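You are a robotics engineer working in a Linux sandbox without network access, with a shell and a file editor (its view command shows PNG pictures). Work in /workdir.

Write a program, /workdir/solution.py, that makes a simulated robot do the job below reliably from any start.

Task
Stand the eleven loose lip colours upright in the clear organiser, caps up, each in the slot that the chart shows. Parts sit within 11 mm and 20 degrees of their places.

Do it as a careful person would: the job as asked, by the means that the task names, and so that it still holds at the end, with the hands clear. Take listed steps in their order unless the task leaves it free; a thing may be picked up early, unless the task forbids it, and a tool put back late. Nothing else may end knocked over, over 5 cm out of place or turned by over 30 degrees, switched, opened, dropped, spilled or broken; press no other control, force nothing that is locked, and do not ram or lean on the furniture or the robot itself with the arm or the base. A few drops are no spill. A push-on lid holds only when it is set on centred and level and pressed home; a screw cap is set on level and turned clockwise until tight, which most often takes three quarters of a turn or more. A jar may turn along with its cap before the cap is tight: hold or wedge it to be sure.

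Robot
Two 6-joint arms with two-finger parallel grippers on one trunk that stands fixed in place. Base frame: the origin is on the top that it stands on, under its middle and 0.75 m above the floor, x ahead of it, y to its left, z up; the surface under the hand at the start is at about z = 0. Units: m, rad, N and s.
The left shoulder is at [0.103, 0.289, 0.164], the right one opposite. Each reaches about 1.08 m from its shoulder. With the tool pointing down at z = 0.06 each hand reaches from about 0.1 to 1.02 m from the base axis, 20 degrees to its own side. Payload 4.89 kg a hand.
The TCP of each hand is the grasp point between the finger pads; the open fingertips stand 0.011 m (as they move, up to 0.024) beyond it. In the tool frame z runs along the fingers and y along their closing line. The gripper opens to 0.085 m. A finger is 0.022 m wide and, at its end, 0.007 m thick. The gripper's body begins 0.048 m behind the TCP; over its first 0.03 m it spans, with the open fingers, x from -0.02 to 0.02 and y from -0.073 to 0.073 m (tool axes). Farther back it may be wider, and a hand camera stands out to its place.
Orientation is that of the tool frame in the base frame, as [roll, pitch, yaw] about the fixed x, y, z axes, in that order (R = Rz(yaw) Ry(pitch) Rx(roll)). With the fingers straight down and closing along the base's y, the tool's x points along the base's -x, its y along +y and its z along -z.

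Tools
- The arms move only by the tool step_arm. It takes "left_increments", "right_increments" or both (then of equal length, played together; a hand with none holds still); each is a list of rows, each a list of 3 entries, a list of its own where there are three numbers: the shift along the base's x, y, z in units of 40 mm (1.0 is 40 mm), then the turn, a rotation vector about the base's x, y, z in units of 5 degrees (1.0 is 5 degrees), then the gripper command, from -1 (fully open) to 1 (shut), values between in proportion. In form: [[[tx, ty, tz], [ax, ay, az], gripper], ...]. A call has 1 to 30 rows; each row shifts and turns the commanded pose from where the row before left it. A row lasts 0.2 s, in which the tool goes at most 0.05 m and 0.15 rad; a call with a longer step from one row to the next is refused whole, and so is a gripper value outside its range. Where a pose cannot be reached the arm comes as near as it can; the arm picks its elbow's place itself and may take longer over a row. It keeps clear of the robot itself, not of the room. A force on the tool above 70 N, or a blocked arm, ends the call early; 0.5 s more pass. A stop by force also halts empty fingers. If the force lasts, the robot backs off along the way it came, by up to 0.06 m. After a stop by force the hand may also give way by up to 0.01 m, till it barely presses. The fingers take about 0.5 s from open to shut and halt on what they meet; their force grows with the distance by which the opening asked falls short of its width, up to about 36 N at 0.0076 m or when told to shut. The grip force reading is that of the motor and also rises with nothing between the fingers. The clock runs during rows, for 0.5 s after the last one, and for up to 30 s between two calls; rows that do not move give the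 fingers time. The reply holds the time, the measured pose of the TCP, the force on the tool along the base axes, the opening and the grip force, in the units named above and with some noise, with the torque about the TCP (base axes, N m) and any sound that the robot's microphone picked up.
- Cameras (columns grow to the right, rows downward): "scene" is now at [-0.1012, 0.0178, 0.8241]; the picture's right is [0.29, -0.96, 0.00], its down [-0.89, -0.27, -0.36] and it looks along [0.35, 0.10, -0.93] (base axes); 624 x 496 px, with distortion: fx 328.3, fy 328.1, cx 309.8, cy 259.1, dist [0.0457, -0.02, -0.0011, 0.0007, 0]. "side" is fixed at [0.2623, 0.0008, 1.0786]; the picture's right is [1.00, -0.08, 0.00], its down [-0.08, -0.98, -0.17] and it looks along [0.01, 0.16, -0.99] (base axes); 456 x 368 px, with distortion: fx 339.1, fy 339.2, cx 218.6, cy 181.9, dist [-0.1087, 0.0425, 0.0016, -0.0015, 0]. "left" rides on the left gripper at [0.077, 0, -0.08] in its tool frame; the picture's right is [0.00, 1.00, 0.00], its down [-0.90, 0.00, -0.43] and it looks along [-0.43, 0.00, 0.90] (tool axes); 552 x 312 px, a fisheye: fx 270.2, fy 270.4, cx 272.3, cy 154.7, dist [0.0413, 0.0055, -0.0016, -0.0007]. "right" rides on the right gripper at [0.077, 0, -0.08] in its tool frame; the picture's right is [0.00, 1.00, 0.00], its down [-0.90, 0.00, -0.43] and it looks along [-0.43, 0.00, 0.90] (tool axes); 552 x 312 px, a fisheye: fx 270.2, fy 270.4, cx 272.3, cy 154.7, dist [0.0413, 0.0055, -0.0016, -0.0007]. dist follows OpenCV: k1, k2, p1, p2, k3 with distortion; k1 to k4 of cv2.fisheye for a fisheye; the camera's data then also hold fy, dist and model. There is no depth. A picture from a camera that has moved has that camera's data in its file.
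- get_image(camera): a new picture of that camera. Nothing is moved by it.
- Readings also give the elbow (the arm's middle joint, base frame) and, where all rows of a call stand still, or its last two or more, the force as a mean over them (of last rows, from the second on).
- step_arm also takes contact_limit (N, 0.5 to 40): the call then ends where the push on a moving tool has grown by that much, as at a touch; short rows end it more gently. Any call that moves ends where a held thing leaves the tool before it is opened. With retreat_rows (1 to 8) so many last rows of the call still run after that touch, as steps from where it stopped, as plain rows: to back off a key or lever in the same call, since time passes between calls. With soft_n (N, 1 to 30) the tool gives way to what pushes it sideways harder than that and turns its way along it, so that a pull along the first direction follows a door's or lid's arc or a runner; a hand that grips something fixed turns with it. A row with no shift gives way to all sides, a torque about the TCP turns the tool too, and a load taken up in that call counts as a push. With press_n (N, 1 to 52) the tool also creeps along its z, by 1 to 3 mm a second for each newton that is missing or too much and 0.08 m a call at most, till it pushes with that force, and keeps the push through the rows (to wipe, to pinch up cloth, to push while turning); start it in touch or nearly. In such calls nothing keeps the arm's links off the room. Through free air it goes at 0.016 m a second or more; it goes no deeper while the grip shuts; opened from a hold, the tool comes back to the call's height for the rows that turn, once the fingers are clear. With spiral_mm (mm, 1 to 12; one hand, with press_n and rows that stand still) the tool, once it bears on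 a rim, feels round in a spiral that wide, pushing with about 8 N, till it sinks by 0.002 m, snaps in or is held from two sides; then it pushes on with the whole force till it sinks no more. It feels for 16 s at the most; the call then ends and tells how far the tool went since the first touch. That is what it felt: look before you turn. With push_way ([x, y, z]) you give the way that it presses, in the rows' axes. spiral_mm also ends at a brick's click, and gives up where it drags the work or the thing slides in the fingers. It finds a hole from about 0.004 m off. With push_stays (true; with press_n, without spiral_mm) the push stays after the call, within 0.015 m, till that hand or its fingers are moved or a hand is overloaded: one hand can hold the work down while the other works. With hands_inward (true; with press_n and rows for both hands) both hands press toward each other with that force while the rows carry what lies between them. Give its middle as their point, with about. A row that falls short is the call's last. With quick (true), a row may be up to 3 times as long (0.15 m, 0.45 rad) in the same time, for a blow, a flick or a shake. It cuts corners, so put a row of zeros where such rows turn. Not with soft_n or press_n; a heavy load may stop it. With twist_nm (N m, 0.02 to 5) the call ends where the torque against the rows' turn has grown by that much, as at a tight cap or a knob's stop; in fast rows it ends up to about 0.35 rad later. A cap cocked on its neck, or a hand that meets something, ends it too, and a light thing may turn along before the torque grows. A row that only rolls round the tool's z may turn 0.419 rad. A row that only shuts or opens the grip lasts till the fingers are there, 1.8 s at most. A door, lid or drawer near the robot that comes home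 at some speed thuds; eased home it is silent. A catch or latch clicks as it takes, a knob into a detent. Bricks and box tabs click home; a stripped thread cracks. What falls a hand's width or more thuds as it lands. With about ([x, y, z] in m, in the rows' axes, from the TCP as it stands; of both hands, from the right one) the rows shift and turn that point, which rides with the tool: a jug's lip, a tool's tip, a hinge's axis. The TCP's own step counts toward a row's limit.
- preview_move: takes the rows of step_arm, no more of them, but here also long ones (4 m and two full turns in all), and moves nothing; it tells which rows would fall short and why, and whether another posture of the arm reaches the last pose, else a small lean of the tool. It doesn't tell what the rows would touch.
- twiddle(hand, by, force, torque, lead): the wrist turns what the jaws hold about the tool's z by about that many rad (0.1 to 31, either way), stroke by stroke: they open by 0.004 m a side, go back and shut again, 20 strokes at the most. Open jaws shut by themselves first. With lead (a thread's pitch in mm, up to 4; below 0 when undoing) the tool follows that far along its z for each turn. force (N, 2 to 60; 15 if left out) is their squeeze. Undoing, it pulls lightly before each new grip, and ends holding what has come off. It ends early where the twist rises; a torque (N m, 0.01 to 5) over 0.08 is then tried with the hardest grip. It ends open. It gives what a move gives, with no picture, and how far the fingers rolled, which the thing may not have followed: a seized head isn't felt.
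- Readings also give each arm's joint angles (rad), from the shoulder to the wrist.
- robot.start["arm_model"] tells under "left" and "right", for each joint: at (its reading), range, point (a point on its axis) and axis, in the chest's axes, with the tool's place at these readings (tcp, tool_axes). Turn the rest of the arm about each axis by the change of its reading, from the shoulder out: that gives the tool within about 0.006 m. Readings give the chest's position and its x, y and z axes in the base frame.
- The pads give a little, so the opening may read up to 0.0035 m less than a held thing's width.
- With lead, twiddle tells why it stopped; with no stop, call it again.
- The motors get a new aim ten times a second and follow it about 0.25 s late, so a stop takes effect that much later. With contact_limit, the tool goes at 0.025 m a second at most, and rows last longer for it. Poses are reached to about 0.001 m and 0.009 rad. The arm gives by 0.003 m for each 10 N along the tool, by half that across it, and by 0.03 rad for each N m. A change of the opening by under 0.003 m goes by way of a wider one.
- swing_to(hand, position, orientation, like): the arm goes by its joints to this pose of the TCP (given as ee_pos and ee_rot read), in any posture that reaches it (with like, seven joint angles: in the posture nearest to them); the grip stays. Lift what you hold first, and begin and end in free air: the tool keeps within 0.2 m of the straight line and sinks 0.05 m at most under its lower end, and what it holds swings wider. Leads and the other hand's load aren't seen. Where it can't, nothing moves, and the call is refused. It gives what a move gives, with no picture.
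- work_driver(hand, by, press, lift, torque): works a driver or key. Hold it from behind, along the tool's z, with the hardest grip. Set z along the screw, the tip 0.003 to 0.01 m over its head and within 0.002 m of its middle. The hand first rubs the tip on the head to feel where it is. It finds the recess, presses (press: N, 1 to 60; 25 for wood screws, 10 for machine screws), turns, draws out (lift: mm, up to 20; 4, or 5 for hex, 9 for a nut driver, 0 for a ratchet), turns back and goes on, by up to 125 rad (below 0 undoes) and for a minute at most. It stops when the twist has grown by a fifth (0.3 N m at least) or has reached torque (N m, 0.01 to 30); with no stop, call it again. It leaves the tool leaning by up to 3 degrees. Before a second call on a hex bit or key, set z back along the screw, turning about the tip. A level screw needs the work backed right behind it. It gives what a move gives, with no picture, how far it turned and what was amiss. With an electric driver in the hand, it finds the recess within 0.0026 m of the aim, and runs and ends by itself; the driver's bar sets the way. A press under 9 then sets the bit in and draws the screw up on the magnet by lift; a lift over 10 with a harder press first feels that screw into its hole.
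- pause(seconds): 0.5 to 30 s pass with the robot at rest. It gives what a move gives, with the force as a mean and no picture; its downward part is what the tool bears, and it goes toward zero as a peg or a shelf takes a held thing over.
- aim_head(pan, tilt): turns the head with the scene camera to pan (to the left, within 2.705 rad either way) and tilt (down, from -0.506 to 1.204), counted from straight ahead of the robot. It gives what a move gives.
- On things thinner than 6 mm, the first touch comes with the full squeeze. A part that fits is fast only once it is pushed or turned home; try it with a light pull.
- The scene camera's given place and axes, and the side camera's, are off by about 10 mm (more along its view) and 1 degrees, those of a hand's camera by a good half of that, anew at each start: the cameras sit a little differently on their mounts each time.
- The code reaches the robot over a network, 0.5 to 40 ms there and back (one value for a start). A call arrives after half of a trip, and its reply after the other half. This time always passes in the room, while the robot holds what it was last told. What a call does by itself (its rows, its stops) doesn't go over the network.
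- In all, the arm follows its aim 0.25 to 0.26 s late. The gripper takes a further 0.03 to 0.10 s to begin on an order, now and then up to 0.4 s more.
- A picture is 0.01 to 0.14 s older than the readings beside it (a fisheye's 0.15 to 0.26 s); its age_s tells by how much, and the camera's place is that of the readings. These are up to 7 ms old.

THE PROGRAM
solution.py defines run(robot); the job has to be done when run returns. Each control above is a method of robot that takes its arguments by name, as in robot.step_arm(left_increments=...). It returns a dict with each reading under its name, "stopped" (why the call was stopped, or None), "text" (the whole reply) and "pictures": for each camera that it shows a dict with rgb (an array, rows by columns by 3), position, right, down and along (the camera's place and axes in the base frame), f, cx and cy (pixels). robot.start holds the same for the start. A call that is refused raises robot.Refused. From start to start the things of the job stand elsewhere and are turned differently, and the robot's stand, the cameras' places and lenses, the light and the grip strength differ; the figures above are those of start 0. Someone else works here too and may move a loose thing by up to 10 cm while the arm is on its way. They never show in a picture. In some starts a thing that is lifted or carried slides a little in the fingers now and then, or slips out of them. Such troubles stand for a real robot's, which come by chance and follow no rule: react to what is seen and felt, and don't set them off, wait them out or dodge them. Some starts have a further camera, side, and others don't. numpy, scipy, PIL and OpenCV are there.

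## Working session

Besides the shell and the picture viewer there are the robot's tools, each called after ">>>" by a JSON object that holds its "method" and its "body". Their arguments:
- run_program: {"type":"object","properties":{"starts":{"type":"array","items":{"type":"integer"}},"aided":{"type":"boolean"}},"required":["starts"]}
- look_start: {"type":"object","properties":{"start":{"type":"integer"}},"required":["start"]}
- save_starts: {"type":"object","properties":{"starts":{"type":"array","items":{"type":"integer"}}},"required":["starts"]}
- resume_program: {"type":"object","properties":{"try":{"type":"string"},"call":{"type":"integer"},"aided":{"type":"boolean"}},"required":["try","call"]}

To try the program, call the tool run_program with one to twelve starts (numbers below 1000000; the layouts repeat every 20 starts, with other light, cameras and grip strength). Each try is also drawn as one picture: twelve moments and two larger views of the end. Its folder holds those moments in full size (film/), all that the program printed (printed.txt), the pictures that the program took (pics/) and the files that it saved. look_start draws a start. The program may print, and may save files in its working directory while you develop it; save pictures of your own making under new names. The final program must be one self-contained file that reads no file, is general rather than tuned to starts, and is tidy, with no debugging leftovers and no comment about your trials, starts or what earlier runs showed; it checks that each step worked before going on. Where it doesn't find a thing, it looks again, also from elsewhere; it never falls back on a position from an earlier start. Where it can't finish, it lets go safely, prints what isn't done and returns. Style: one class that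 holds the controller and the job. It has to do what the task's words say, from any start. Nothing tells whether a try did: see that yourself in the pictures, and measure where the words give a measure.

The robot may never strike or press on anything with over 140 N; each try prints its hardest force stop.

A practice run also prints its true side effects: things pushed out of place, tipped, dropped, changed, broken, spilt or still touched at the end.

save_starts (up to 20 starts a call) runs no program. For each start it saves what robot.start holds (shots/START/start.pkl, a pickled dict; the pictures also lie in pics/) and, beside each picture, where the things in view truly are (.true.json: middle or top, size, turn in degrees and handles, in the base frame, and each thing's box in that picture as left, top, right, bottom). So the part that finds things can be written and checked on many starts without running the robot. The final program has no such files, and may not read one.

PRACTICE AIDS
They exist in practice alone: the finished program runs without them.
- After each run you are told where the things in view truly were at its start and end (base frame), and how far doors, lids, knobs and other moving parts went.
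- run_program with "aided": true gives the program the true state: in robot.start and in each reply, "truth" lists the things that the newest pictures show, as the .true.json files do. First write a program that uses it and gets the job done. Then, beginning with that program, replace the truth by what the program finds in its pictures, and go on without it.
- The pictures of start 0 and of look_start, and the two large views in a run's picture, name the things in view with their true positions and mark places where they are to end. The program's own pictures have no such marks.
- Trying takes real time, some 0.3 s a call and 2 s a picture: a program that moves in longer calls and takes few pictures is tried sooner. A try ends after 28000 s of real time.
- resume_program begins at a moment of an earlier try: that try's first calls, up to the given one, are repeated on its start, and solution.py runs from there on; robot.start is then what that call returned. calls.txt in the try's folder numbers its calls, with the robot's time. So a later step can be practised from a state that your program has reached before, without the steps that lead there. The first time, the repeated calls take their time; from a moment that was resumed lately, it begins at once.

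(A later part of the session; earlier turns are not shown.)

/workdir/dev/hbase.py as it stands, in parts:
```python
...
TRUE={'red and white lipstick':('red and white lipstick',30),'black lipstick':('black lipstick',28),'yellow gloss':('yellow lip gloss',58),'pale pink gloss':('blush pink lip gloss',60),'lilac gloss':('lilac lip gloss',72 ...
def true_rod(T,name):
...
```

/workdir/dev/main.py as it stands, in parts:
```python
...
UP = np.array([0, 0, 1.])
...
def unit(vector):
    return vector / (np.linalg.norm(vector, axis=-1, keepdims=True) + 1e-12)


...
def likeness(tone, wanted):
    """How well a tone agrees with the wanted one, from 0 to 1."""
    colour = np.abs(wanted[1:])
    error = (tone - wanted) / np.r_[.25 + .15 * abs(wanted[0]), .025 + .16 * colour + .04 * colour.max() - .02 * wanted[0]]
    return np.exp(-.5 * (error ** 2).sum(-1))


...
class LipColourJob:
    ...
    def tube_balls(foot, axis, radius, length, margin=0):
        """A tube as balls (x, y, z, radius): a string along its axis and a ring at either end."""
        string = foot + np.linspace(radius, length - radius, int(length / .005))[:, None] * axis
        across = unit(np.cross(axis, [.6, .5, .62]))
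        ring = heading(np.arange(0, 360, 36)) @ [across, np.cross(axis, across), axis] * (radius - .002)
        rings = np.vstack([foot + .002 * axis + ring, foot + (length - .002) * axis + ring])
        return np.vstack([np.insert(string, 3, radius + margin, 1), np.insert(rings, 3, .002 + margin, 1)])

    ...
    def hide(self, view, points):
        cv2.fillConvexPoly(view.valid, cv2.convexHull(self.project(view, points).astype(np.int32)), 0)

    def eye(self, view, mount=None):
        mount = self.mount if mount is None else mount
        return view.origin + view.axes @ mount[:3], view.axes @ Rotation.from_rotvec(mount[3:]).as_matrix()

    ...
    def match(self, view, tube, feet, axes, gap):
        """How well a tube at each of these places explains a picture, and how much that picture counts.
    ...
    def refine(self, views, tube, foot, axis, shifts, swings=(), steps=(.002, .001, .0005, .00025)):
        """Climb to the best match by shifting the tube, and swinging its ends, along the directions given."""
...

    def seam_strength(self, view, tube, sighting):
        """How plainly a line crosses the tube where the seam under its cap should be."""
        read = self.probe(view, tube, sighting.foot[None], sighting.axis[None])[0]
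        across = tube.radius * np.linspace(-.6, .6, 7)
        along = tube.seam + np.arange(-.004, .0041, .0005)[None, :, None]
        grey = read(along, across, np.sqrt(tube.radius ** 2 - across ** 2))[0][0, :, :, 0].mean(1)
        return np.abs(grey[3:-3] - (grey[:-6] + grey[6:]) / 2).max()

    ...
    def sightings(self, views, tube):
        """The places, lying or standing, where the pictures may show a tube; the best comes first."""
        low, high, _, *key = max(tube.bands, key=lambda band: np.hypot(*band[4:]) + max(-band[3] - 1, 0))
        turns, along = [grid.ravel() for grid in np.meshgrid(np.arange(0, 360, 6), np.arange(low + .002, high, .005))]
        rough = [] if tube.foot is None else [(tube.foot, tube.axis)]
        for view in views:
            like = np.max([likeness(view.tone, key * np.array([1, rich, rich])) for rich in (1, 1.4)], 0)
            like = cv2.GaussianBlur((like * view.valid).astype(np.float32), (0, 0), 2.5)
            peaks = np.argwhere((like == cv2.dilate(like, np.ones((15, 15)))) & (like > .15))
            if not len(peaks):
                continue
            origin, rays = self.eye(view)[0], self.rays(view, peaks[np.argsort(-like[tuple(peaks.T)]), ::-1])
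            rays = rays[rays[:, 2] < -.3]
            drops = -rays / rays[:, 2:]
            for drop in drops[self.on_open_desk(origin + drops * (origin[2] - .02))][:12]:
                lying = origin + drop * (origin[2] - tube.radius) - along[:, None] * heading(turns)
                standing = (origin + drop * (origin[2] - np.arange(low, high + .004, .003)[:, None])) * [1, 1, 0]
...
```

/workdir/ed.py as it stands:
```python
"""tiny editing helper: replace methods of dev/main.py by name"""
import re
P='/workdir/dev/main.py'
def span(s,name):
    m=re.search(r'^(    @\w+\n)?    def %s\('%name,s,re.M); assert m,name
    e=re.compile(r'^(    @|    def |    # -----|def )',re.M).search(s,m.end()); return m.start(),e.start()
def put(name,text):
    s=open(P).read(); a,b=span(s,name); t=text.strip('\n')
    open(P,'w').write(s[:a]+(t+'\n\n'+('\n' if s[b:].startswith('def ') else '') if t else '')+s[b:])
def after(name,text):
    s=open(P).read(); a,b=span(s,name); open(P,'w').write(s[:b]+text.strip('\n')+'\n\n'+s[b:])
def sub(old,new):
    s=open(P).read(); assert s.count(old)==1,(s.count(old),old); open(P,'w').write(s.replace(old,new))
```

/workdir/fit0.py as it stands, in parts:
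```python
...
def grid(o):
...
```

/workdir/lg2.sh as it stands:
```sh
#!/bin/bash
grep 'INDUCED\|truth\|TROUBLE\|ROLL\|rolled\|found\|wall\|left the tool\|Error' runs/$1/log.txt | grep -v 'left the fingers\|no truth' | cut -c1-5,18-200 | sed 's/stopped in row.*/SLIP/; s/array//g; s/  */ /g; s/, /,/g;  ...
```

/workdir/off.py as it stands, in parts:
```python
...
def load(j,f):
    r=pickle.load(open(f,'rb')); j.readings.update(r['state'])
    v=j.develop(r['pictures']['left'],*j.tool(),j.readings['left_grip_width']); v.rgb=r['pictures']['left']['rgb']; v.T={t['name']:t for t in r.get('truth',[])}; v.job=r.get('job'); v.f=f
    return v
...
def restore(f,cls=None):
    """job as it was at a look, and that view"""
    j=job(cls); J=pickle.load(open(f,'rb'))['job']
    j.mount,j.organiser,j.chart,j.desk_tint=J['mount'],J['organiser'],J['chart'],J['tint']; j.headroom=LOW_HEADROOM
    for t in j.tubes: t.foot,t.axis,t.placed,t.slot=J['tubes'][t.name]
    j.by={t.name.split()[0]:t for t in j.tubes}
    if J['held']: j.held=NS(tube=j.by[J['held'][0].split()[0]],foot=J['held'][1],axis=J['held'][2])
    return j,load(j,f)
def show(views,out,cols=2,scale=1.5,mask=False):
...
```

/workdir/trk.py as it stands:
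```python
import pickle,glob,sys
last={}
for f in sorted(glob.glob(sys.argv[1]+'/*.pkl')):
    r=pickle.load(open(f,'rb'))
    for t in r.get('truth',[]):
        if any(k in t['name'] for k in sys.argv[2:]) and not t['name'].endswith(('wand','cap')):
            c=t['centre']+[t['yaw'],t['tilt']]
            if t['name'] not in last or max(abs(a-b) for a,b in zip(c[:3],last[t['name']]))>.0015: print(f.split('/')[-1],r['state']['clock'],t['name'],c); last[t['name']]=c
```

```bash
cd /workdir && grep -v 'preview\| look ' runs/022_start14/log.txt | sed -n '/^ 609 /,/^ 717 /p' | cut -c1-170 | sed 's/array//g; s/  */ /g; s/stopped in row.*//' | head -40; python trk.py runs/022_start14 yellow coral black | tail -22 | cut -c1-110; grep -v 'preview\| look ' runs/022_start17/log.txt | sed -n '/^ 140 /,/^ 150 /p' | cut -c1-250
```

```text
 609 803.6 1500 truth black lipstick False foot-O [-0.003 0.065 0.025] [0.86 0.01 0.52] slot off [-15. -0. 22.]
 609 803.6 1500 truth nude gloss False foot-O [-0.037 0.024 0.006] [ 0. -1. -0.] slot off [-75. -42. -2.]
 609 803.6 1500 found nude gloss (([ 0.249, -0.141, 0.006]), ([ 0., -1., -0.])) err foot [ 0. 0. -0.5] top [-0. 0. -0.5]
 618 821.1 1519 inspect nude gloss (([ 0.249, -0.227, 0.006]), ([0., 1., 0.])) err foot [-0.2 -2. -0.5] top [-0.2 -2. -0.5]
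 618 821.1 1519 take nude gloss 0
 618 821.1 1519 took False [0.247, -0.076, 0.051, 89.186, -53.973] w 0.0251
 618 821.1 1520 take nude gloss 1
 624 827.4 1526 took True [0.249, -0.094, 0.024, 90.619, -54.03] w 0.0131
 stop 628 [0.2864, 0.0977, 0.0244] [-1.0, 0.7, 0.4] 
 630 835.9 1537 laid [0.285, 0.098, 0.053, 74.805, -53.686]
 634 839.1 1543 inspect nude gloss (([ 0.252, -0.03 , 0.006]), ([0.26, 0.97, 0. ])) err foot [-1.2 -0.5 -0.5] top [ 0.7 -1. -0.5]
 634 839.1 1543 take nude gloss 1
 639 844.1 1547 took True [0.282, 0.085, 0.026, 74.518, -44.977] w 0.0133
 643 850.4 1557 hold before err foot [ 0.7 1.1 -0.3] top [ 0.8 1.7 -0.3]
 643 850.4 1557 hold after None err foot [ 0.7 1.1 -0.3] top [ 0.8 1.7 -0.3]
 stop 648 [0.305, -0.0955, 0.1275] [-0.1, 0.7, -0.1] 
 stop 649 [0.3045, -0.0955, 0.1275] [-0.7, -0.6, 1.0] 
 649 859.5 1579 lowered [0.304, -0.096, 0.128, -15.504, 44.92] foot off [-0.8 -0.6 -0. ] axis [ 0. -0.005 1. ] F [-0.7, -0.6, 1.0]
 653 863.5 1585 placed nude gloss err foot [ 2. -0.4 0. ] top [ 2. -0.4 0. ]
 657 868.5 1593 inspect lilac gloss (([ 0.207, -0.332, 0.009]), ([-0.96, 0.28, 0. ])) err foot [-0.4 1. 1. ] top [-0.8 -0.3 1. ]
 657 868.5 1593 take lilac gloss 0
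 657 868.5 1593 took False [0.18, -0.324, 0.108, -16.707, 0.057] w 0.0300
 657 868.5 1594 take lilac gloss 97
 658 868.5 1596 no route [0.161, -0.318, 0.052, -16.191, 0.0]
 663 875.1 1603 took True [0.16, -0.317, 0.028, -16.306, -20.111] w 0.0173
 stop 667 [0.3104, 0.0265, 0.0282] [-0.1, -0.5, -0.1] 
 669 888.3 1632 laid [0.31, 0.027, 0.058, -89.988, -20.283]
 673 896.7 1645 inspect lilac gloss (([ 0.31 , -0.024, 0.009]), ([0.01, 1. , 0. ])) err foot [ 0.4 -1.1 1. ] top [-0.2 -1.1 1. ]
 673 896.7 1645 take lilac gloss 1
 678 901.7 1650 took True [0.31, 0.072, 0.027, 89.816, -44.92] w 0.0185
 682 910.8 1669 hold before err foot [-1.2 0.2 -0.2] top [-0.5 0.5 -0.2]
 682 910.8 1669 hold after None err foot [-1.2 0.2 -0.2] top [-0.5 0.5 -0.2]
 stop 688 [0.3117, -0.2416, 0.1035] [-0.3, -0.2, 1.5] 
 stop 689 [0.3118, -0.2417, 0.1035] [0.5, -0.8, 0.7] 
 689 920.3 1692 lowered [0.312, -0.242, 0.104, 39.797, 45.378] foot off [ 0.1 0.6 -0.4] axis [-0.002 -0.005 1. ] F [0.5, -0.8, 0.7]
 693 924.4 1702 placed lilac gloss err foot [-1.2 -0.2 0. ] top [-1.2 -0.2 0. ]
 693 924.4 1702 review black lipstick
 717 945.8 1738 truth black lipstick False foot-O [-0.057 0.066 0.009] [ 0.94 -0.07 0.34] slot off [-69. 1. 6.]
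021_rev01_review.pkl 216.7 black lipstick [0.295, -0.1, 0.032, 91.0, 59]
044_yellow_close_views.pkl 374.7 yellow lip gloss [0.308, 0.012, 0.011, 165.0, 90]
045_yellow_insert.pkl 387.2 yellow lip gloss [0.259, -0.152, 0.066, 85.0, 0]
046_yellow_insert.pkl 400.6 yellow lip gloss [0.298, -0.152, 0.032, 85.0, 0]
091_coral_close_views.pkl 740.3 coral lip gloss [0.336, 0.061, 0.007, -180.0, 90]
092_coral_insert.pkl 751.9 coral lip gloss [0.323, -0.124, 0.157, 56.0, 1]
093_coral_insert.pkl 766.0 coral lip gloss [0.324, -0.125, 0.042, 56.0, 0]
105_nude_insert.pkl 863.5 coral lip gloss [0.316, -0.133, 0.04, 97.0, 33]
105_nude_insert.pkl 863.5 black lipstick [0.242, -0.1, 0.014, 87.0, 70]
105_nude_insert.pkl 863.5 yellow lip gloss [0.295, -0.155, 0.031, 93.0, 18]
116_black_close_views.pkl 971.4 black lipstick [0.336, 0.104, 0.01, 179.0, 90]
117_black_insert.pkl 985.3 black lipstick [0.256, -0.1, 0.048, 46.0, 0]
118_black_insert.pkl 1001.8 black lipstick [0.297, -0.1, 0.017, 46.0, 0]
147_rev15_review.pkl 1131.1 yellow lip gloss [0.307, 0.012, 0.011, 165.0, 90]
160_rev17_review.pkl 1209.8 yellow lip gloss [0.309, 0.014, 0.011, 165.0, 90]
167_rev18_review.pkl 1270.2 yellow lip gloss [0.307, 0.014, 0.011, 164.0, 90]
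174_rev19_review.pkl 1322.9 yellow lip gloss [0.294, -0.166, 0.149, 69.0, 50]
175_rev19_review.pkl 1327.0 yellow lip gloss [0.274, -0.11, 0.104, 10.0, 17]
176_rev19_review.pkl 1330.2 yellow lip gloss [0.273, -0.145, 0.118, 38.0, 30]
177_rev19_review.pkl 1333.8 yellow lip gloss [0.262, -0.164, 0.069, 60.0, 3]
178_rev19_review.pkl 1337.5 yellow lip gloss [0.286, -0.18, 0.093, 88.0, 30]
179_rev19_review.pkl 1341.1 yellow lip gloss [0.275, -0.217, 0.104, 111.0, 17]
 140  225.0  533    truth rose gloss True foot-O [ 0.038 -0.013  0.008] [0. 0. 1.] slot off [-1. -0. -0.]
 140  225.0  533   found rose gloss (array([ 0.324, -0.128,  0.008]), array([0., 0., 1.])) err foot [0. 0. 0.] top [0. 0. 0.]
   stop 146 [0.2027, 0.0101, 0.1162] [0.6, 1.0, 0.0]  ["left hand out of reach, approached as far as the arm can: row 8 (row 8: the arm would meet the robot's body; short by 0.013 m and 0.122 rad)"]
 146  232.7  545 inspect black lipstick (array([ 0.248, -0.028,  0.   ]), array([0., 0., 1.])) err foot [-0.8  0.7  0. ] top [-0.8  0.7 -0. ]
 146  232.7  545 TROUBLE the left arm did not get where it was sent
 155  241.1  564 inspect black lipstick (array([ 0.248, -0.028,  0.   ]), array([0., 0., 1.])) err foot [-1.2  0.7  0. ] top [-1.2  0.7 -0. ]
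 155  241.1  564 take black lipstick 14
 160  251.7  576   took True [0.231, -0.019, 0.07, -29.828, 44.691] w 0.0196
 164  254.6  585   hold before err foot [-0.8  0.1  0.1] top [-0.7  0.   0.1]
 164  254.6  585   hold after None err foot [-0.8  0.1  0.1] top [-0.7  0.   0.1]
 169  259.1  593 INDUCED black lipstick 3 8
 171  262.0  599 TROUBLE the black lipstick left the fingers
 171  262.0  599 search ['black lipstick']
 171  262.0  599 review None
 171  262.0  613    no route [0.325, -0.115, 0.198, 0.0, -5.0]
 171  262.0  624    no route [0.273, -0.062, 0.162, -50.0, 28.0]
 171  262.0  634    no route [0.283, -0.099, 0.174, -25.0, 15.0]
 171  262.0  637    no route [0.219, -0.115, 0.142, 0.0, 42.0]
 171  262.0  644    no route [0.283, -0.131, 0.174, 25.0, 15.0]
 171  262.0  654    no route [0.273, -0.168, 0.162, 50.0, 28.0]
 171  262.0  667    no route [0.335, -0.048, 0.172, 0.0, -15.0]
 171  262.0  667 review None
 171  262.0  677    no route [0.325, -0.115, 0.198, 0.0, -5.0]
 171  262.0  693    no route [0.273, -0.062, 0.162, -50.0, 28.0]
 171  262.0  702    no route [0.283, -0.099, 0.174, -25.0, 15.0]
 171  262.0  707    no route [0.219, -0.115, 0.142, 0.0, 42.0]
 171  262.0  718    no route [0.283, -0.131, 0.174, 25.0, 15.0]
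 171  262.0  732    no route [0.273, -0.168, 0.162, 50.0, 28.0]
 171  262.0  746    no route [0.302, -0.115, 0.172, 0.0, -15.0]
 171  262.0  757    no route [0.232, -0.055, 0.172, 0.0, -15.0]
 171  262.0  773    no route [0.298, -0.055, 0.178, 0.0, -35.0]
 171  262.0  786    no route [0.352, 0.105, 0.172, 0.0, -15.0]
 171  262.0  805    no route [0.232, 0.165, 0.172, 0.0, -15.0]
 171  262.0  821    no route [0.298, 0.165, 0.178, 0.0, -35.0]
 171  262.0  838    no route [0.102, 0.025, 0.172, 0.0, -15.0]
 171  262.0  859    no route [0.168, 0.025, 0.178, 0.0, -35.0]
 171  262.0  872    no route [0.232, -0.275, 0.172, 0.0, -15.0]
 171  262.0  887    no route [0.298, -0.275, 0.178, 0.0, -35.0]
 171  262.0  906    no route [0.352, -0.315, 0.172, 0.0, -15.0]
 171  262.0  921    no route [0.102, -0.215, 0.172, 0.0, -15.0]
 171  262.0  934    no route [0.168, -0.215, 0.178, 0.0, -35.0]
 171  262.0  934   found black lipstick None missing; true [ 0.261 -0.05   0.034] [0. 0. 1.]
 171  262.0  934 search ['black lipstick']
 171  262.0  934 review None
 171  262.0  944    no route [0.325, -0.115, 0.198, 0.0, -5.0]
 171  262.0  954    no route [0.273, -0.062, 0.162, -50.0, 28.0]
 171  262.0  962    no route [0.283, -0.099, 0.174, -25.0, 15.0]
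 171  262.0  969    no route [0.219, -0.115, 0.142, 0.0, 42.0]
 171  262.0  978    no route [0.283, -0.131, 0.174, 25.0, 15.0]
 171  262.0  988    no route [0.273, -0.168, 0.162, 50.0, 28.0]
 171  262.0  996    no route [0.335, -0.048, 0.172, 0.0, -15.0]
 171  262.0  996 review None
 171  262.0 1006    no route [0.325, -0.115, 0.198, 0.0, -5.0]
 171  262.0 1015    no route [0.273, -0.062, 0.162, -50.0, 28.0]
 171  262.0 1023    no route [0.283, -0.099, 0.174, -25.0, 15.0]
 171  262.0 1025    no route [0.219, -0.115, 0.142, 0.0, 42.0]
 171  262.0 1033    no route [0.283, -0.131, 0.174, 25.0, 15.0]
 171  262.0 1040    no route [0.273, -0.168, 0.162, 50.0, 28.0]
 171  262.0 1047    no route [0.302, -0.115, 0.172, 0.0, -15.0]
 171  262.0 1058    no route [0.232, -0.055, 0.172, 0.0, -15.0]
 171  262.0 1066    no route [0.298, -0.055, 0.178, 0.0, -35.0]
 171  262.0 1074    no route [0.352, 0.105, 0.172, 0.0, -15.0]
 171  262.0 1083    no route [0.232, 0.165, 0.172, 0.0, -15.0]
 171  262.0 1095    no route [0.298, 0.165, 0.178, 0.0, -35.0]
 171  262.0 1103    no route [0.102, 0.025, 0.172, 0.0, -15.0]
 171  262.0 1114    no route [0.168, 0.025, 0.178, 0.0, -35.0]
 171  262.0 1122    no route [0.232, -0.275, 0.172, 0.0, -15.0]
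 171  262.0 1132    no route [0.298, -0.275, 0.178, 0.0, -35.0]
 171  262.0 1142    no route [0.352, -0.315, 0.172, 0.0, -15.0]
 171  262.0 1156    no route [0.102, -0.215, 0.172, 0.0, -15.0]
 171  262.0 1175    no route [0.168, -0.215, 0.178, 0.0, -35.0]
 171  262.0 1175   found black lipstick None missing; true [ 0.261 -0.05   0.034] [0. 0. 1.]
 175  295.4 1203 inspect mauve gloss (array([0.219, 0.071, 0.008]), array([-0.97,  0.23,  0.  ])) err foot [-0.1  0.  -0.5] top [ 0.1  0.8 -0.5]
 175  295.4 1203 take mauve gloss 0
 175  295.4 1203   took False [0.185, 0.08, 0.108, -11.722, 0.057] w 0.0271
 175  295.4 1204 take mauve gloss 100
 180  301.6 1210   took True [0.169, 0.083, 0.026, -13.498, -0.172] w 0.0146
   stop 184 [0.3356, 0.0769, 0.0255] [0.9, -0.4, 0.5] stopped in row 5 (left hand): the force on the tool changed by as much as was asked; the commanded pose now li []
 186  311.3 1224   laid [0.336, 0.077, 0.055, -90.103, -0.115]
 191  320.8 1236 inspect mauve gloss (array([0.335, 0.024, 0.008]), array([0., 1., 0.])) err foot [-1.3 -1.6 -0.5] top [-1.3 -1.6 -0.5]
 191  320.8 1236 take mauve gloss 1
 196  326.2 1241   took True [0.335, 0.126, 0.027, 90.332, -44.977] w 0.0152
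 200  333.5 1253   hold before err foot [ 0.1  0.7 -1.3] top [-0.1  0.2 -1.3]
 200  333.5 1253   hold after None err foot [ 0.1  0.7 -1.3] top [-0.1  0.2 -1.3]
 200  333.5 1253 INDUCED mauve gloss 2 5
 202  336.3 1256 TROUBLE the mauve gloss left the fingers
 202  336.3 1256 search ['black lipstick', 'mauve gloss']
 202  336.3 1256 review None
 226  357.6 1291    truth black lipstick True foot-O [0.011 0.064 0.003] [0. 0. 1.] slot off [-1. -1.  0.]
 226  357.6 1291    truth mauve gloss False foot-O [0.012 0.013 0.004] [0. 0. 1.] slot off [-27.  -0.  -4.]
 226  357.6 1291   found black lipstick (array([ 0.297, -0.051,  0.003]), array([0., 0., 1.])) err foot [0. 0. 0.] top [0. 0. 0.]
 226  357.6 1291   found mauve gloss (array([ 0.298, -0.102,  0.004]), array([0., 0., 1.])) err foot [0. 0. 0.] top [0. 0. 0.]
 226  357.6 1291 review mauve gloss
 250  378.7 1324    truth mauve gloss False foot-O [0.012 0.013 0.004] [0. 0. 1.] slot off [-27.  -0.  -4.]
 250  378.7 1324 inspect mauve gloss (array([ 0.298, -0.102,  0.004]), array([0., 0., 1.])) err foot [0. 0. 0.] top [0. 0. 0.]
 250  378.7 1324 take mauve gloss 9
 256  388.2 1335   took True [0.282, -0.098, 0.145, -14.988, 44.977] w 0.0167
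 260  391.0 1341   hold before err foot [ 1.2 -0.2  0.4] top [0.6 0.1 0.4]
 260  391.0 1341   hold after None err foot [ 1.2 -0.2  0.4] top [0.6 0.1 0.4]
   stop 266 [0.3117, -0.0927, 0.1102] [0.2, -0.4, 0.1] stopped in row 4 (left hand): the force on the tool changed by as much as was asked; the commanded pose now li []
   stop 267 [0.3117, -0.0926, 0.1102] [-0.4, 0.4, 2.0] stopped in row 3 (left hand): the force on the tool changed by as much as was asked; the commanded pose now li []
 267  400.9 1354   lowered [0.312, -0.093, 0.11, -35.099, 44.691] foot off [ 0.6 -0.4  0.4] axis [ 0.004 -0.003  1.   ] F [-0.4, 0.4, 2.0]
 271  405.4 1363   placed mauve gloss err foot [ 0.8  1.2 -0.5] top [ 0.8  1.2 -0.5]
 275  410.1 1370 inspect coral gloss (array([ 0.248, -0.202,  0.007]), array([-1.  , -0.03,  0.  ])) err foot [-0.4 -0.3  0. ] top [-0.4  0.1  0. ]
 275  410.1 1370 take coral gloss 0
 275  410.1 1370   took False [0.215, -0.205, 0.11, 1.18, 0.172] w 0.0261
 275  410.1 1371 take coral gloss 62
 280  415.9 1377   took True [0.2, -0.204, 0.026, 1.696, -0.286] w 0.0143
   stop 284 [0.3351, 0.0735, 0.0266] [-1.2, 0.4, 0.4] stopped in row 5 (left hand): the force on the tool changed by as much as was asked; the commanded pose now li []
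 286  427.7 1394   laid [0.334, 0.074, 0.055, -90.103, 0.115]
 291  436.9 1403 inspect coral gloss (array([0.335, 0.024, 0.007]), array([0.02, 1.  , 0.  ])) err foot [ 0.2 -1.   0. ] top [ 2.2 -1.   0. ]
 291  436.9 1403 take coral gloss 1
 296  441.9 1408   took True [0.337, 0.122, 0.027, 89.129, -44.92] w 0.0146
 300  449.8 1420   hold before err foot [-0.4  0.  -0.4] top [-0.2 -0.1 -0.4]
 300  449.8 1420   hold after None err foot [-0.4  0.  -0.4] top [-0.2 -0.1 -0.4]
 300  449.8 1420 INDUCED coral gloss 3 4
 302  452.5 1423 TROUBLE the coral gloss left the fingers
 302  452.5 1423 search ['coral gloss']
 302  452.5 1423 review None
 326  473.6 1453    truth coral gloss False foot-O [0.031 0.04  0.028] [0.33 0.   0.95] slot off [-8.  1. 20.]
 326  473.6 1453   found coral gloss (array([ 0.317, -0.075,  0.028]), array([0.33, 0.  , 0.95])) err foot [-1.9 -6.3  0. ] top [ 3.5 11.4 -0. ]
 326  473.6 1453 review coral gloss
 350  494.9 1481    truth coral gloss False foot-O [0.031 0.04  0.028] [0.33 0.   0.95] slot off [-8.  1. 20.]
 350  494.9 1481 inspect coral gloss (array([ 0.317, -0.075,  0.028]), array([0.33, 0.  , 0.95])) err foot [-1.9 -6.3  0. ] top [ 3.5 11.4 -0. ]
 350  494.9 1481 take coral gloss 0
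 350  494.9 1481   took False [0.287, -0.152, 0.141, 49.881, 27.788] w 0.0266
 350  494.9 1482 take coral gloss 0
 350  494.9 1482   took False [0.287, -0.152, 0.141, 49.881, 27.788] w 0.0266
 350  494.9 1482 TROUBLE the fingers have no room at the coral gloss
 350  494.9 1482 review coral gloss
 374  516.6 1513    truth coral gloss False foot-O [0.031 0.04  0.028] [0.33 0.   0.95] slot off [-8.  1. 20.]
 374  516.6 1513 inspect coral gloss (array([ 0.317, -0.075,  0.028]), array([0.33, 0.  , 0.95])) err foot [-1.9 -6.3  0. ] top [ 3.5 11.4 -0. ]
 374  516.6 1513 take coral gloss 0
 374  516.6 1513   took False [0.286, -0.152, 0.142, 50.225, 27.903] w 0.0266
 374  516.6 1513 take coral gloss 0
 374  516.6 1513   took False [0.286, -0.152, 0.142, 50.225, 27.903] w 0.0266
 374  516.6 1513 TROUBLE the fingers have no room at the coral gloss
 378  521.6 1521 inspect grey gloss (array([0.256, 0.028, 0.008]), array([-1.  , -0.01,  0.  ])) err foot [-0.2 -0.1  0.5] top [-0.2  0.6  0.5]
 378  521.6 1521 take grey gloss 0
< truncated lines 200-286 >
...0.211 -0.08   0.009] [0.2, -0.122, 0.06, -1.409, -0.115]
 598  817.9 2005 inspect pale pink gloss (array([ 0.214, -0.079,  0.009]), array([-0.01, -1.  ,  0.  ])) err foot [-1.1  4.   0. ] top [-0.1  4.   0. ]
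 598  817.9 2005 take pale pink gloss 0
 598  817.9 2005   took False [0.209, -0.101, 0.109, -91.192, 19.882] w 0.0299
 598  817.9 2006 take pale pink gloss 29
 604  825.4 2014   took True [0.214, -0.133, 0.028, -90.389, 19.882] w 0.0175
   stop 608 [0.3346, 0.1396, 0.0281] [1.2, 0.8, 0.1] stopped in row 4 (left hand): the force on the tool changed by as much as was asked; the commanded pose now li []
 610  838.5 2045   laid [0.333, 0.139, 0.058, 89.931, 19.996]
 614  843.3 2053 inspect pale pink gloss (array([0.334, 0.088, 0.009]), array([0.02, 1.  , 0.  ])) err foot [ 0.7 -1.3  0. ] top [ 0.8 -1.3  0. ]
 614  843.3 2053 take pale pink gloss 1
 619  848.5 2060   took True [0.336, 0.17, 0.027, 88.499, -44.977] w 0.0175
 623  856.7 2078   hold before err foot [-1.  -0.2 -1.3] top [-0.9 -0.4 -1.3]
 623  856.7 2078   hold after None err foot [-1.  -0.2 -1.3] top [-0.9 -0.4 -1.3]
   stop 629 [0.2934, -0.0595, 0.0841] [0.2, 0.1, 1.0] stopped in row 5 (left hand): the force on the tool changed by as much as was asked; the commanded pose now li []
   stop 630 [0.2946, -0.0594, 0.0841] [-0.7, -0.3, 1.5] stopped in row 3 (left hand): the force on the tool changed by as much as was asked; the commanded pose now li []
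   stop 631 [0.2942, -0.0605, 0.0843] [0.4, 0.2, 1.4] stopped in row 2 (left hand): the force on the tool changed by as much as was asked; the commanded pose now li []
 631  867.3 2101   lowered [0.294, -0.06, 0.084, -74.92, 44.977] foot off [ 0.  -1.9 -0.8] axis [ 0.001 -0.     1.   ] F [0.4, 0.2, 1.4]
 635  871.4 2113   placed pale pink gloss err foot [-0.3  1.1 -0. ] top [-0.3  1.1  0. ]
 639  877.4 2123 inspect lilac gloss (array([ 0.247, -0.257,  0.009]), array([-1.  , -0.08,  0.  ])) err foot [-0.2  0.6  1. ] top [-0.2  0.9  1. ]
 639  877.4 2123 take lilac gloss 0
 639  877.4 2123   took False [0.217, -0.259, 0.109, 4.904, -0.0] w 0.0301
 639  877.4 2124 take lilac gloss 94
 644  883.6 2129   took True [0.2, -0.261, 0.026, 4.904, -0.0] w 0.0168
 646  888.9 2138 wall 0.075
 646  888.9 2138 INDUCED lilac gloss 0 0
 648  891.0 2141 TROUBLE the lilac gloss left the fingers
 648  891.0 2141 search ['lilac gloss']
 648  891.0 2141 review None
 672  912.5 2179    truth yellow gloss True foot-O [0.012 0.01  0.003] [0.1  0.14 0.98] slot off [-1. -3.  0.]
 672  912.5 2179    truth lilac gloss False foot-O [-0.037  0.012  0.009] [ 0.1  -0.99 -0.  ] slot off [-76.  77.   1.]
 672  912.5 2179    truth coral gloss False foot-O [0.03  0.04  0.029] [0.34 0.   0.94] slot off [-8.  1. 21.]
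 672  912.5 2179   found lilac gloss (array([ 0.249, -0.103,  0.009]), array([ 0.1 , -0.99, -0.  ])) err foot [0. 0. 1.] top [-0.  0.  1.]
 676  917.6 2187 inspect lilac gloss (array([ 0.256, -0.176,  0.009]), array([-0.09,  1.  ,  0.  ])) err foot [  6.8 -73.2   1. ] top [-11.6 115.9   1. ]
 676  917.6 2187 take lilac gloss 0
 676  917.6 2187   took False [0.307, -0.15, 0.168, 0.206, -19.939] w 0.0296
 676  917.6 2188 take lilac gloss 0
 676  917.6 2188   took False [0.307, -0.15, 0.168, 0.206, -19.939] w 0.0296
 676  917.6 2188 ROLL lilac gloss [ 0.256 -0.176  0.009] [-0.09  1.    0.  ]
 681  927.1 2202   rolled [ 0.256 -0.176  0.009] [0.259, -0.13, 0.061, 5.133, -0.0]
 685  931.8 2211 inspect lilac gloss (array([ 0.255, -0.176,  0.009]), array([-0.07,  1.  ,  0.  ])) err foot [  6.3 -73.3   1. ] top [-10.6 116.    1. ]
 685  931.8 2211 take lilac gloss 0
 685  931.8 2211   took False [0.302, -0.13, 0.168, -0.206, -19.996] w 0.0300
 685  931.8 2212 take lilac gloss 0
 685  931.8 2212   took False [0.302, -0.13, 0.168, -0.206, -19.996] w 0.0300
 685  931.8 2212 ROLL lilac gloss [ 0.255 -0.176  0.009] [-0.07  1.    0.  ]
 690  940.8 2224   rolled [ 0.255 -0.176  0.009] [0.257, -0.127, 0.06, 4.388, -0.229]
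 694  945.5 2233 inspect lilac gloss (array([ 0.255, -0.177,  0.009]), array([-0.09,  1.  ,  0.  ])) err foot [  6.8 -73.3   1. ] top [-12.1 115.7   1. ]
 694  945.5 2233 take lilac gloss 0
 694  945.5 2233   took False [0.303, -0.129, 0.166, -0.091, -19.71] w 0.0302
 694  945.5 2235 take lilac gloss 0
 694  945.5 2235   took False [0.303, -0.129, 0.166, -0.091, -19.71] w 0.0302
 694  945.5 2235 ROLL lilac gloss [ 0.255 -0.177  0.009] [-0.09  1.    0.  ]
 699  954.9 2246   rolled [ 0.255 -0.177  0.009] [0.255, -0.13, 0.06, 5.305, -0.0]
 703  958.6 2254 inspect lilac gloss (array([ 0.255, -0.176,  0.009]), array([-0.09,  1.  ,  0.  ])) err foot [  6.7 -72.7   1. ] top [-11.6 116.4   1. ]
 703  958.6 2254 take lilac gloss 0
 703  958.6 2254   took False [0.302, -0.128, 0.167, 0.034, -19.882] w 0.0297
 703  958.6 2255 take lilac gloss 0
 703  958.6 2255   took False [0.302, -0.128, 0.167, 0.034, -19.882] w 0.0297
 703  958.6 2255 ROLL lilac gloss [ 0.255 -0.176  0.009] [-0.09  1.    0.  ]
 708  967.4 2266   rolled [ 0.255 -0.176  0.009] [0.26, -0.128, 0.062, 4.961, -0.286]
 712  972.1 2275 inspect lilac gloss (array([ 0.256, -0.176,  0.009]), array([-0.1 ,  0.99,  0.  ])) err foot [  7.5 -73.2   1. ] top [-12.3 115.8   1. ]
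 712  972.1 2275 take lilac gloss 0
 712  972.1 2275   took False [0.302, -0.129, 0.167, 0.091, -19.882] w 0.0298
 712  972.1 2276 take lilac gloss 0
 712  972.1 2276   took False [0.302, -0.129, 0.167, 0.091, -19.882] w 0.0298
 712  972.1 2276 ROLL lilac gloss [ 0.256 -0.176  0.009] [-0.1   0.99  0.  ]
   stop 716 [0.2588, -0.1284, 0.0406] [0.2, 0.2, 0.4] stopped in row 17 (left hand): the force on the tool changed by as much as was asked; the commanded pose now l []
   stop 717 [0.2577, -0.129, 0.0405] [0.0, 0.3, 0.3] stopped in row 2 (left hand): the force on the tool changed by as much as was asked; the commanded pose now li []
   stop 718 [0.2579, -0.1288, 0.0405] [0.3, 0.7, -0.2] stopped in row 1 (left hand): the force on the tool changed by as much as was asked; the commanded pose now li []
 720  987.0 2296   rolled [ 0.24  -0.178  0.009] [0.226, -0.132, 0.059, 5.878, 0.115]
 724  994.3 2308 inspect lilac gloss (array([ 0.241, -0.176,  0.009]), array([-0.13,  0.99,  0.  ])) err foot [  7.5 -72.3   1. ] top [-11.6 116.6   1. ]
 724  994.3 2308 take lilac gloss 0
 724  994.3 2308   took False [0.244, -0.221, 0.056, -83.399, -54.087] w 0.0300
 724  994.3 2310 take lilac gloss 1
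 732 1003.2 2321 TROUBLE the fingers did not get hold of the lilac gloss
 740 1012.9 2337 inspect lilac gloss (array([ 0.253, -0.154,  0.009]), array([0.24, 0.97, 0.  ])) err foot [-17.5 -70.9   1. ] top [ 26.5 114.    1. ]
 740 1012.9 2337 take lilac gloss 0
 740 1012.9 2337   took False [0.316, -0.109, 0.167, -0.32, -20.111] w 0.0301
 740 1012.9 2338 take lilac gloss 0
 740 1012.9 2338   took False [0.316, -0.109, 0.167, -0.32, -20.111] w 0.0301
 740 1012.9 2338 ROLL lilac gloss [ 0.253 -0.154  0.009] [0.24 0.97 0.  ]
   stop 744 [0.2673, -0.0909, 0.0419] [-0.3, 0.1, -0.6] stopped in row 17 (left hand): the force on the tool changed by as much as was asked; the commanded pose now l []
   stop 745 [0.2682, -0.0909, 0.0421] [0.9, 0.3, 0.6] stopped in row 2 (left hand): the force on the tool changed by as much as was asked; the commanded pose now li []
 747 1027.9 2365   rolled [ 0.237 -0.15   0.009] [0.234, -0.083, 0.056, -13.728, 12.089]
 747 1027.9 2365 review lilac gloss
 771 1048.2 2405    truth yellow gloss True foot-O [0.012 0.01  0.003] [0.1  0.14 0.98] slot off [-1. -3.  0.]
 771 1048.2 2405    truth lilac gloss False foot-O [-0.028  0.035  0.009] [-0.26 -0.97 -0.  ] slot off [-67. 100.   1.]
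 771 1048.2 2405    truth coral gloss False foot-O [0.03  0.04  0.029] [0.34 0.   0.94] slot off [-8.  1. 21.]
 771 1048.2 2405 inspect lilac gloss (array([ 0.258, -0.08 ,  0.009]), array([-0.26, -0.97, -0.  ])) err foot [0. 0. 1.] top [0. 0. 1.]
 771 1048.2 2405 take lilac gloss 0
 771 1048.2 2405   took False [0.287, -0.15, 0.142, 49.996, 27.903] w 0.0303
 771 1048.2 2406 take lilac gloss 7
 778 1061.5 2421 TROUBLE the fingers did not get hold of the lilac gloss
 778 1061.5 2421 review coral gloss
 802 1084.0 2458    truth yellow gloss True foot-O [0.012 0.01  0.003] [0.1  0.14 0.98] slot off [-1. -3.  0.]
 802 1084.0 2458    truth coral gloss False foot-O [0.03  0.04  0.029] [0.34 0.   0.94] slot off [-8.  1. 21.]
 802 1084.0 2458 inspect coral gloss (array([ 0.316, -0.075,  0.029]), array([0.34, 0.  , 0.94])) err foot [-2.  -6.6  0. ] top [ 3.7 12.  -0. ]
 802 1084.0 2458 take coral gloss 0
 802 1084.0 2458   took False [0.288, -0.152, 0.141, 49.996, 28.19] w 0.0258
 802 1084.0 2458 take coral gloss 0
 802 1084.0 2458   took False [0.288, -0.152, 0.141, 49.996, 28.19] w 0.0258
 802 1084.0 2458 TROUBLE the fingers have no room at the coral gloss
 806 1092.8 2471 inspect lilac gloss (array([ 0.241, -0.15 ,  0.009]), array([0.23, 0.97, 0.  ])) err foot [-17.7 -70.1   1. ] top [ 29.1 114.    1. ]
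 806 1092.8 2471 take lilac gloss 0
 806 1092.8 2471   took False [0.226, -0.198, 0.079, -105.057, -39.992] w 0.0301
 806 1092.8 2472 take lilac gloss 1
 814 1102.4 2485 TROUBLE the fingers did not get hold of the lilac gloss
 814 1102.4 2485 review coral gloss
 838 1125.8 2528    truth yellow gloss True foot-O [0.012 0.01  0.003] [0.1  0.14 0.98] slot off [-1. -3.  0.]
 838 1125.8 2528    truth coral gloss False foot-O [0.03  0.04  0.029] [0.34 0.   0.94] slot off [-8.  1. 21.]
 838 1125.8 2528 inspect coral gloss (array([ 0.316, -0.075,  0.029]), array([0.34, 0.  , 0.94])) err foot [-2.  -6.6  0. ] top [ 3.7 12.  -0. ]
 838 1125.8 2528 take coral gloss 0
 838 1125.8 2528   took False [0.288, -0.152, 0.141, 50.225, 28.018] w 0.0263
 838 1125.8 2528 take coral gloss 0
 838 1125.8 2528   took False [0.288, -0.152, 0.141, 50.225, 28.018] w 0.0263
 838 1125.8 2528 TROUBLE the fingers have no room at the coral gloss
 846 1134.9 2545 inspect nude gloss (array([ 0.2  , -0.107,  0.006]), array([-1.  ,  0.03,  0.  ])) err foot [-0.6 -0.2 -0.5] top [-0.6  1.2 -0.5]
 846 1134.9 2545 take nude gloss 0
 846 1134.9 2545   took False [0.157, -0.107, 0.106, -1.867, -0.172] w 0.0248
 846 1134.9 2546 take nude gloss 51
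 851 1140.8 2553   took True [0.142, -0.105, 0.026, -1.409, 0.172] w 0.0132
   stop 855 [0.3374, 0.0744, 0.026] [0.3, 0.3, 0.2] stopped in row 3 (left hand): the force on the tool changed by as much as was asked; the commanded pose now li []
 857 1154.0 2576   laid [0.337, 0.076, 0.057, -89.874, 0.229]
 862 1163.4 2591 inspect nude gloss (array([0.338, 0.014, 0.006]), array([-0.01,  1.  ,  0.  ])) err foot [-0.4 -1.3 -0.5] top [-1.4 -1.3 -0.5]
 862 1163.4 2591 take nude gloss 1
 867 1168.2 2597   took True [0.336, 0.133, 0.027, 90.218, -44.92] w 0.0131
 871 1174.6 2613   hold before err foot [-0.2  0.6 -1.3] top [-0.2  0.7 -1.3]
 871 1174.6 2613   hold after None err foot [-0.2  0.6 -1.3] top [-0.2  0.7 -1.3]
   stop 877 [0.3045, -0.0496, 0.1265] [-1.1, 0.0, 1.6] stopped in row 5 (left hand): the force on the tool changed by as much as was asked; the commanded pose now li []
   stop 878 [0.3045, -0.0497, 0.1265] [0.2, 0.0, 1.7] stopped in row 3 (left hand): the force on the tool changed by as much as was asked; the commanded pose now li []
 878 1184.3 2634   lowered [0.304, -0.05, 0.126, -0.091, 45.092] foot off [ 0.4 -0.2 -1.2] axis [-0. -0.  1.] F [0.2, 0.0, 1.7]
 882 1188.5 2643   placed nude gloss err foot [0.4 0.5 0. ] top [0.4 0.5 0. ]
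 882 1188.5 2643 review lilac gloss
 906 1209.8 2681    truth yellow gloss True foot-O [0.012 0.01  0.003] [0.1  0.14 0.98] slot off [-1. -3.  0.]
 906 1209.8 2681    truth lilac gloss False foot-O [-0.027  0.059  0.009] [-0.16 -0.99 -0.  ] slot off [-67. 124.   1.]
 906 1209.8 2681    truth coral gloss False foot-O [0.03  0.04  0.029] [0.34 0.   0.94] slot off [-8.  1. 21.]
 906 1209.8 2681 inspect lilac gloss (array([ 0.259, -0.056,  0.009]), array([-0.16, -0.99, -0.  ])) err foot [0. 0. 1.] top [0. 0. 1.]
 906 1209.8 2681 take lilac gloss 0
 906 1209.8 2681   took False [0.286, -0.152, 0.142, 49.996, 27.903] w 0.0298
 906 1209.8 2682 take lilac gloss 0
 906 1209.8 2682   took False [0.286, -0.152, 0.142, 49.996, 27.903] w 0.0298
 906 1209.8 2682 ROLL lilac gloss [ 0.259 -0.056  0.009] [-0.16 -0.99 -0.  ]
 911 1219.8 2694   rolled [ 0.259 -0.056  0.009] [0.258, -0.104, 0.062, -8.858, 0.344]
 915 1224.3 2703 inspect lilac gloss (array([ 0.248, -0.129,  0.009]), array([0.13, 0.99, 0.  ])) err foot [-11.  -72.2   1. ] top [ 16.2 115.8   1. ]
 915 1224.3 2703 take lilac gloss 0
 915 1224.3 2703   took False [0.302, -0.101, 0.126, -0.32, -20.111] w 0.0301
 915 1224.3 2703 take lilac gloss 0
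 915 1224.3 2703   took False [0.302, -0.101, 0.126, -0.32, -20.111] w 0.0301
 915 1224.3 2703 ROLL lilac gloss [ 0.248 -0.129  0.009] [0.13 0.99 0.  ]
 920 1234.2 2714   rolled [ 0.248 -0.129  0.009] [0.258, -0.104, 0.058, -7.311, -0.229]
 920 1234.2 2714 review lilac gloss
 944 1254.3 2750    truth yellow gloss True foot-O [0.012 0.01  0.003] [0.1  0.14 0.98] slot off [-1. -3.  0.]
 944 1254.3 2750    truth lilac gloss False foot-O [-0.027  0.059  0.009] [-0.16 -0.99 -0.  ] slot off [-67. 124.   1.]
 944 1254.3 2750    truth coral gloss False foot-O [0.03  0.04  0.029] [0.34 0.   0.94] slot off [-8.  1. 21.]
 944 1254.3 2750 inspect lilac gloss (array([ 0.259, -0.056,  0.009]), array([-0.16, -0.99, -0.  ])) err foot [0. 0. 1.] top [0. 0. 1.]
 944 1254.3 2750 take lilac gloss 0
 944 1254.3 2750   took False [0.285, -0.151, 0.142, 50.282, 27.96] w 0.0300
 944 1254.3 2751 take lilac gloss 0
 944 1254.3 2751   took False [0.285, -0.151, 0.142, 50.282, 27.96] w 0.0300
 944 1254.3 2751 ROLL lilac gloss [ 0.259 -0.056  0.009] [-0.16 -0.99 -0.  ]
   stop 948 [0.2587, -0.1041, 0.0397] [-0.6, 0.7, -0.1] stopped in row 15 (left hand): the force on the tool changed by as much as was asked; the commanded pose now l []
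   stop 949 [0.2586, -0.1045, 0.0397] [-0.4, -0.8, -0.1] stopped in row 1 (left hand): the force on the tool changed by as much as was asked; the commanded pose now li []
 951 1269.7 2770   rolled [ 0.243 -0.054  0.009] [0.227, -0.1, 0.059, -9.087, 0.115]
 955 1273.6 2777 inspect lilac gloss (array([ 0.233, -0.126,  0.009]), array([0.09, 1.  , 0.  ])) err foot [-0.4 -2.1  1. ] top [-0.2 -2.1  1. ]
 955 1273.6 2777 take lilac gloss 1
 961 1283.5 2787   took True [0.242, -0.03, 0.026, 85.175, -45.321] w 0.0181
 965 1291.3 2804   hold before err foot [-1.9 -0.2 -1.5] top [ 0.8 -0.1 -1.4]
 965 1291.3 2804   hold after None err foot [-1.9 -0.2 -1.5] top [ 0.8 -0.1 -1.4]
 965 1291.3 2804 INDUCED lilac gloss 0 5
 967 1293.7 2807 TROUBLE the lilac gloss left the fingers
 967 1293.7 2807 review None
 991 1315.2 2845    truth yellow gloss True foot-O [0.012 0.01  0.003] [0.1  0.14 0.98] slot off [-1. -3.  0.]
 991 1315.2 2845    truth lilac gloss False foot-O [ 0.039 -0.105  0.   ] [0. 0. 1.] slot off [ -0. -40.  -8.]
 991 1315.2 2845    truth coral gloss False foot-O [0.03  0.04  0.029] [0.34 0.   0.94] slot off [-8.  1. 21.]
```

```bash
cd /workdir; cat > tmp/e.py <<'E'
from ed import *
after('seam_strength','''
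    def likeness_map(self, view, tube):
        """Where a picture has the tone of a tube's most telling band, and where along the tube that band is."""
        low, high, _, *key = max(tube.bands, key=lambda band: np.hypot(*band[4:]) + max(-band[3] - 1, 0))
        like = np.max([likeness(view.tone, key * np.array([1, rich, rich])) for rich in (1, 1.4)], 0)
        return cv2.GaussianBlur((like * view.valid).astype(np.float32), (0, 0), 2.5), low, high
''')
sub('''        low, high, _, *key = max(tube.bands, key=lambda band: np.hypot(*band[4:]) + max(-band[3] - 1, 0))
        turns, along = [grid.ravel() for grid in np.meshgrid(np.arange(0, 360, 6), np.arange(low + .002, high, .005))]
        rough = [] if tube.foot is None else [(tube.foot, tube.axis)]
        for view in views:
            like = np.max([likeness(view.tone, key * np.array([1, rich, rich])) for rich in (1, 1.4)], 0)
            like = cv2.GaussianBlur((like * view.valid).astype(np.float32), (0, 0), 2.5)
''','''        rough = [] if tube.foot is None else [(tube.foot, tube.axis)]
        for view in views:
            like, low, high = self.likeness_map(view, tube)
            turns, along = np.array(list(product(range(0, 360, 6), np.arange(low + .002, high, .005)))).T
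''')
put('review','''
    # ------------------------------------------------------------------ looking over the organiser

    def unhidden(self, views, tube, point):
        """The pictures without the placed tubes that stand between the camera and a point."""
        views = [copy(view) for view in views]
        for view in views:
            view.valid = view.valid.copy()
            for other in self.tubes:
                if other.placed and other is not tube and np.diff(cdist([other.foot[:2], point[:2]], [view.origin[:2]]).T) > 0:
                    self.hide(view, self.tube_balls(other.foot, other.axis, other.radius + .003, other.length)[:, :3])
        return views

    def refine_freely(self, views, tube, foot, axis, **options):
        side = unit(np.cross(axis, [.6, .5, .62]))
        sides = [side, np.cross(axis, side)]
        return self.refine(self.unhidden(views, tube, foot + axis * tube.length / 2), tube, foot, axis,
                           [axis] + sides, sides, **options)

    def review(self, doubted=None):
        pass
''')
E
PYTHONPATH=. python tmp/e.py; cat > rev.py <<'E'
from off import *
import os
def groups(pat='022_*'):
    G={}
    for f in sorted(glob.glob(f'/workdir/runs/{pat}/*_rev[0-9]*.pkl')):
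        G.setdefault((f.split('/')[-2],f.split('_')[-2]),[]).append(f)
    return G
def group(fs):
    j,v=restore(fs[0]); vs=[v]+[load(j,f) for f in fs[1:]]; T={}
    for v in vs: T.update(v.T)
    return j,vs,T
def terr(T,t,foot,axis):
    n,bl=TRUE[t.name]; x=T.get(n)
    if x is None: return None
    return np.linalg.norm(foot+axis*bl/2e3-x['centre'])*1e3,np.degrees(np.arccos(np.clip(axis[2],-1,1)))-x['tilt']
def distinct(pat='022_*'):
    """groups whose true state differs from the one before"""
    out=[];last=None
    for k,fs in groups(pat).items():
        T={}
        for f in fs: T.update({t['name']:t for t in pickle.load(open(f,'rb'))['truth']})
        s={n:np.array(T[n]['centre']) for n,_ in TRUE.values() if n in T}
        if last is None or any(n in last and np.linalg.norm(s[n]-last[n])>.004 for n in s): out.append((k,fs))
        last=s
    return out
E
cat > t.py <<'E'
from rev import *
D=distinct(); pickle.dump(D,open('tmp/D.pk','wb')); print(len(D))
R={}
for k,fs in D[::3]:
    if len(fs)<6: continue
    j,vs,T=group(fs)
    for t in j.tubes:
        x=T.get(TRUE[t.name][0])
        if t.placed and x and x['tilt']<2:
            foot=true_rod(T,t.name)[0]; u=j.unhidden(vs,t,foot)
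            s=j.refine(u,t,foot,UP,np.eye(3)[:2],steps=(.001,.0005))
            R.setdefault(t.name,[]).append([s.score,np.linalg.norm(s.foot-foot)*1e3]+[a for v in u for a in np.ravel(j.match(v,t,s.foot[None],UP[None],.001))])
np.set_printoptions(precision=2,suppress=True,linewidth=200)
for n,r in R.items():
    r=np.array(r); print(n[:6],len(r),'score min/med %.2f %.2f err max %.1f'%(r[:,0].min(),np.median(r[:,0]),r[:,1].max()),'views',np.median(r[:,2::2],0),'w',np.mean(r[:,3::2],0))
k,fs=[d for d in D if d[0][0]=='022_start13'][-1]; show(group(fs)[1],'tmp/a.png',3,1.0)
E
time python t.py
```

```text
75
red an 15 score min/med 0.12 0.19 err max 1.8 views [0.04 0.13 0.08 0.25 0.18 0.25] w [0.2  0.36 0.5  0.81 0.83 1.12]
black  18 score min/med 0.34 0.42 err max 2.1 views [0.24 0.46 0.37 0.49 0.45 0.5 ] w [0.2  1.15 0.83 0.84 0.51 0.33]
rose g 17 score min/med 0.06 0.18 err max 1.1 views [0.14 0.15 0.18 0.18 0.19 0.21] w [0.31 0.24 0.57 0.68 0.89 0.6 ]
mauve  17 score min/med 0.03 0.20 err max 10.0 views [0.13 0.13 0.25 0.24 0.27 0.22] w [0.21 0.41 0.39 0.26 0.39 0.71]
coral  10 score min/med 0.06 0.14 err max 1.4 views [0.1  0.16 0.19 0.25 0.16 0.16] w [0.27 0.4  0.5  0.33 0.23 0.22]
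pale p 10 score min/med 0.18 0.22 err max 3.0 views [0.15 0.2  0.3  0.22 0.17 0.18] w [0.17 0.96 0.9  0.92 0.71 0.31]
nude g 6 score min/med 0.32 0.39 err max 1.1 views [0.23 0.52 0.49 0.36 0.38 0.5 ] w [0.5  0.54 0.42 0.19 0.18 0.  ]
yellow 6 score min/med 0.26 0.29 err max 1.8 views [0.05 0.18 0.23 0.44 0.29 0.36] w [0.06 0.57 0.96 0.98 0.92 0.87]
grey g 6 score min/med 0.13 0.24 err max 2.1 views [0.11 0.07 0.15 0.75 0.37 0.35] w [0.16 0.12 0.1  0.12 0.14 0.26]
cherry 6 score min/med 0.21 0.25 err max 2.2 views [0.06 0.18 0.31 0.44 0.24 0.14] w [0.18 0.54 0.95 1.06 1.19 1.35]
lilac  3 score min/med 0.29 0.36 err max 4.0 views [0.29 0.75 0.54 0.48 0.47 0.32] w [0.19 0.   0.   0.   0.09 0.02]
real	0m15.379s
user	0m14.877s
sys	0m0.588s
```

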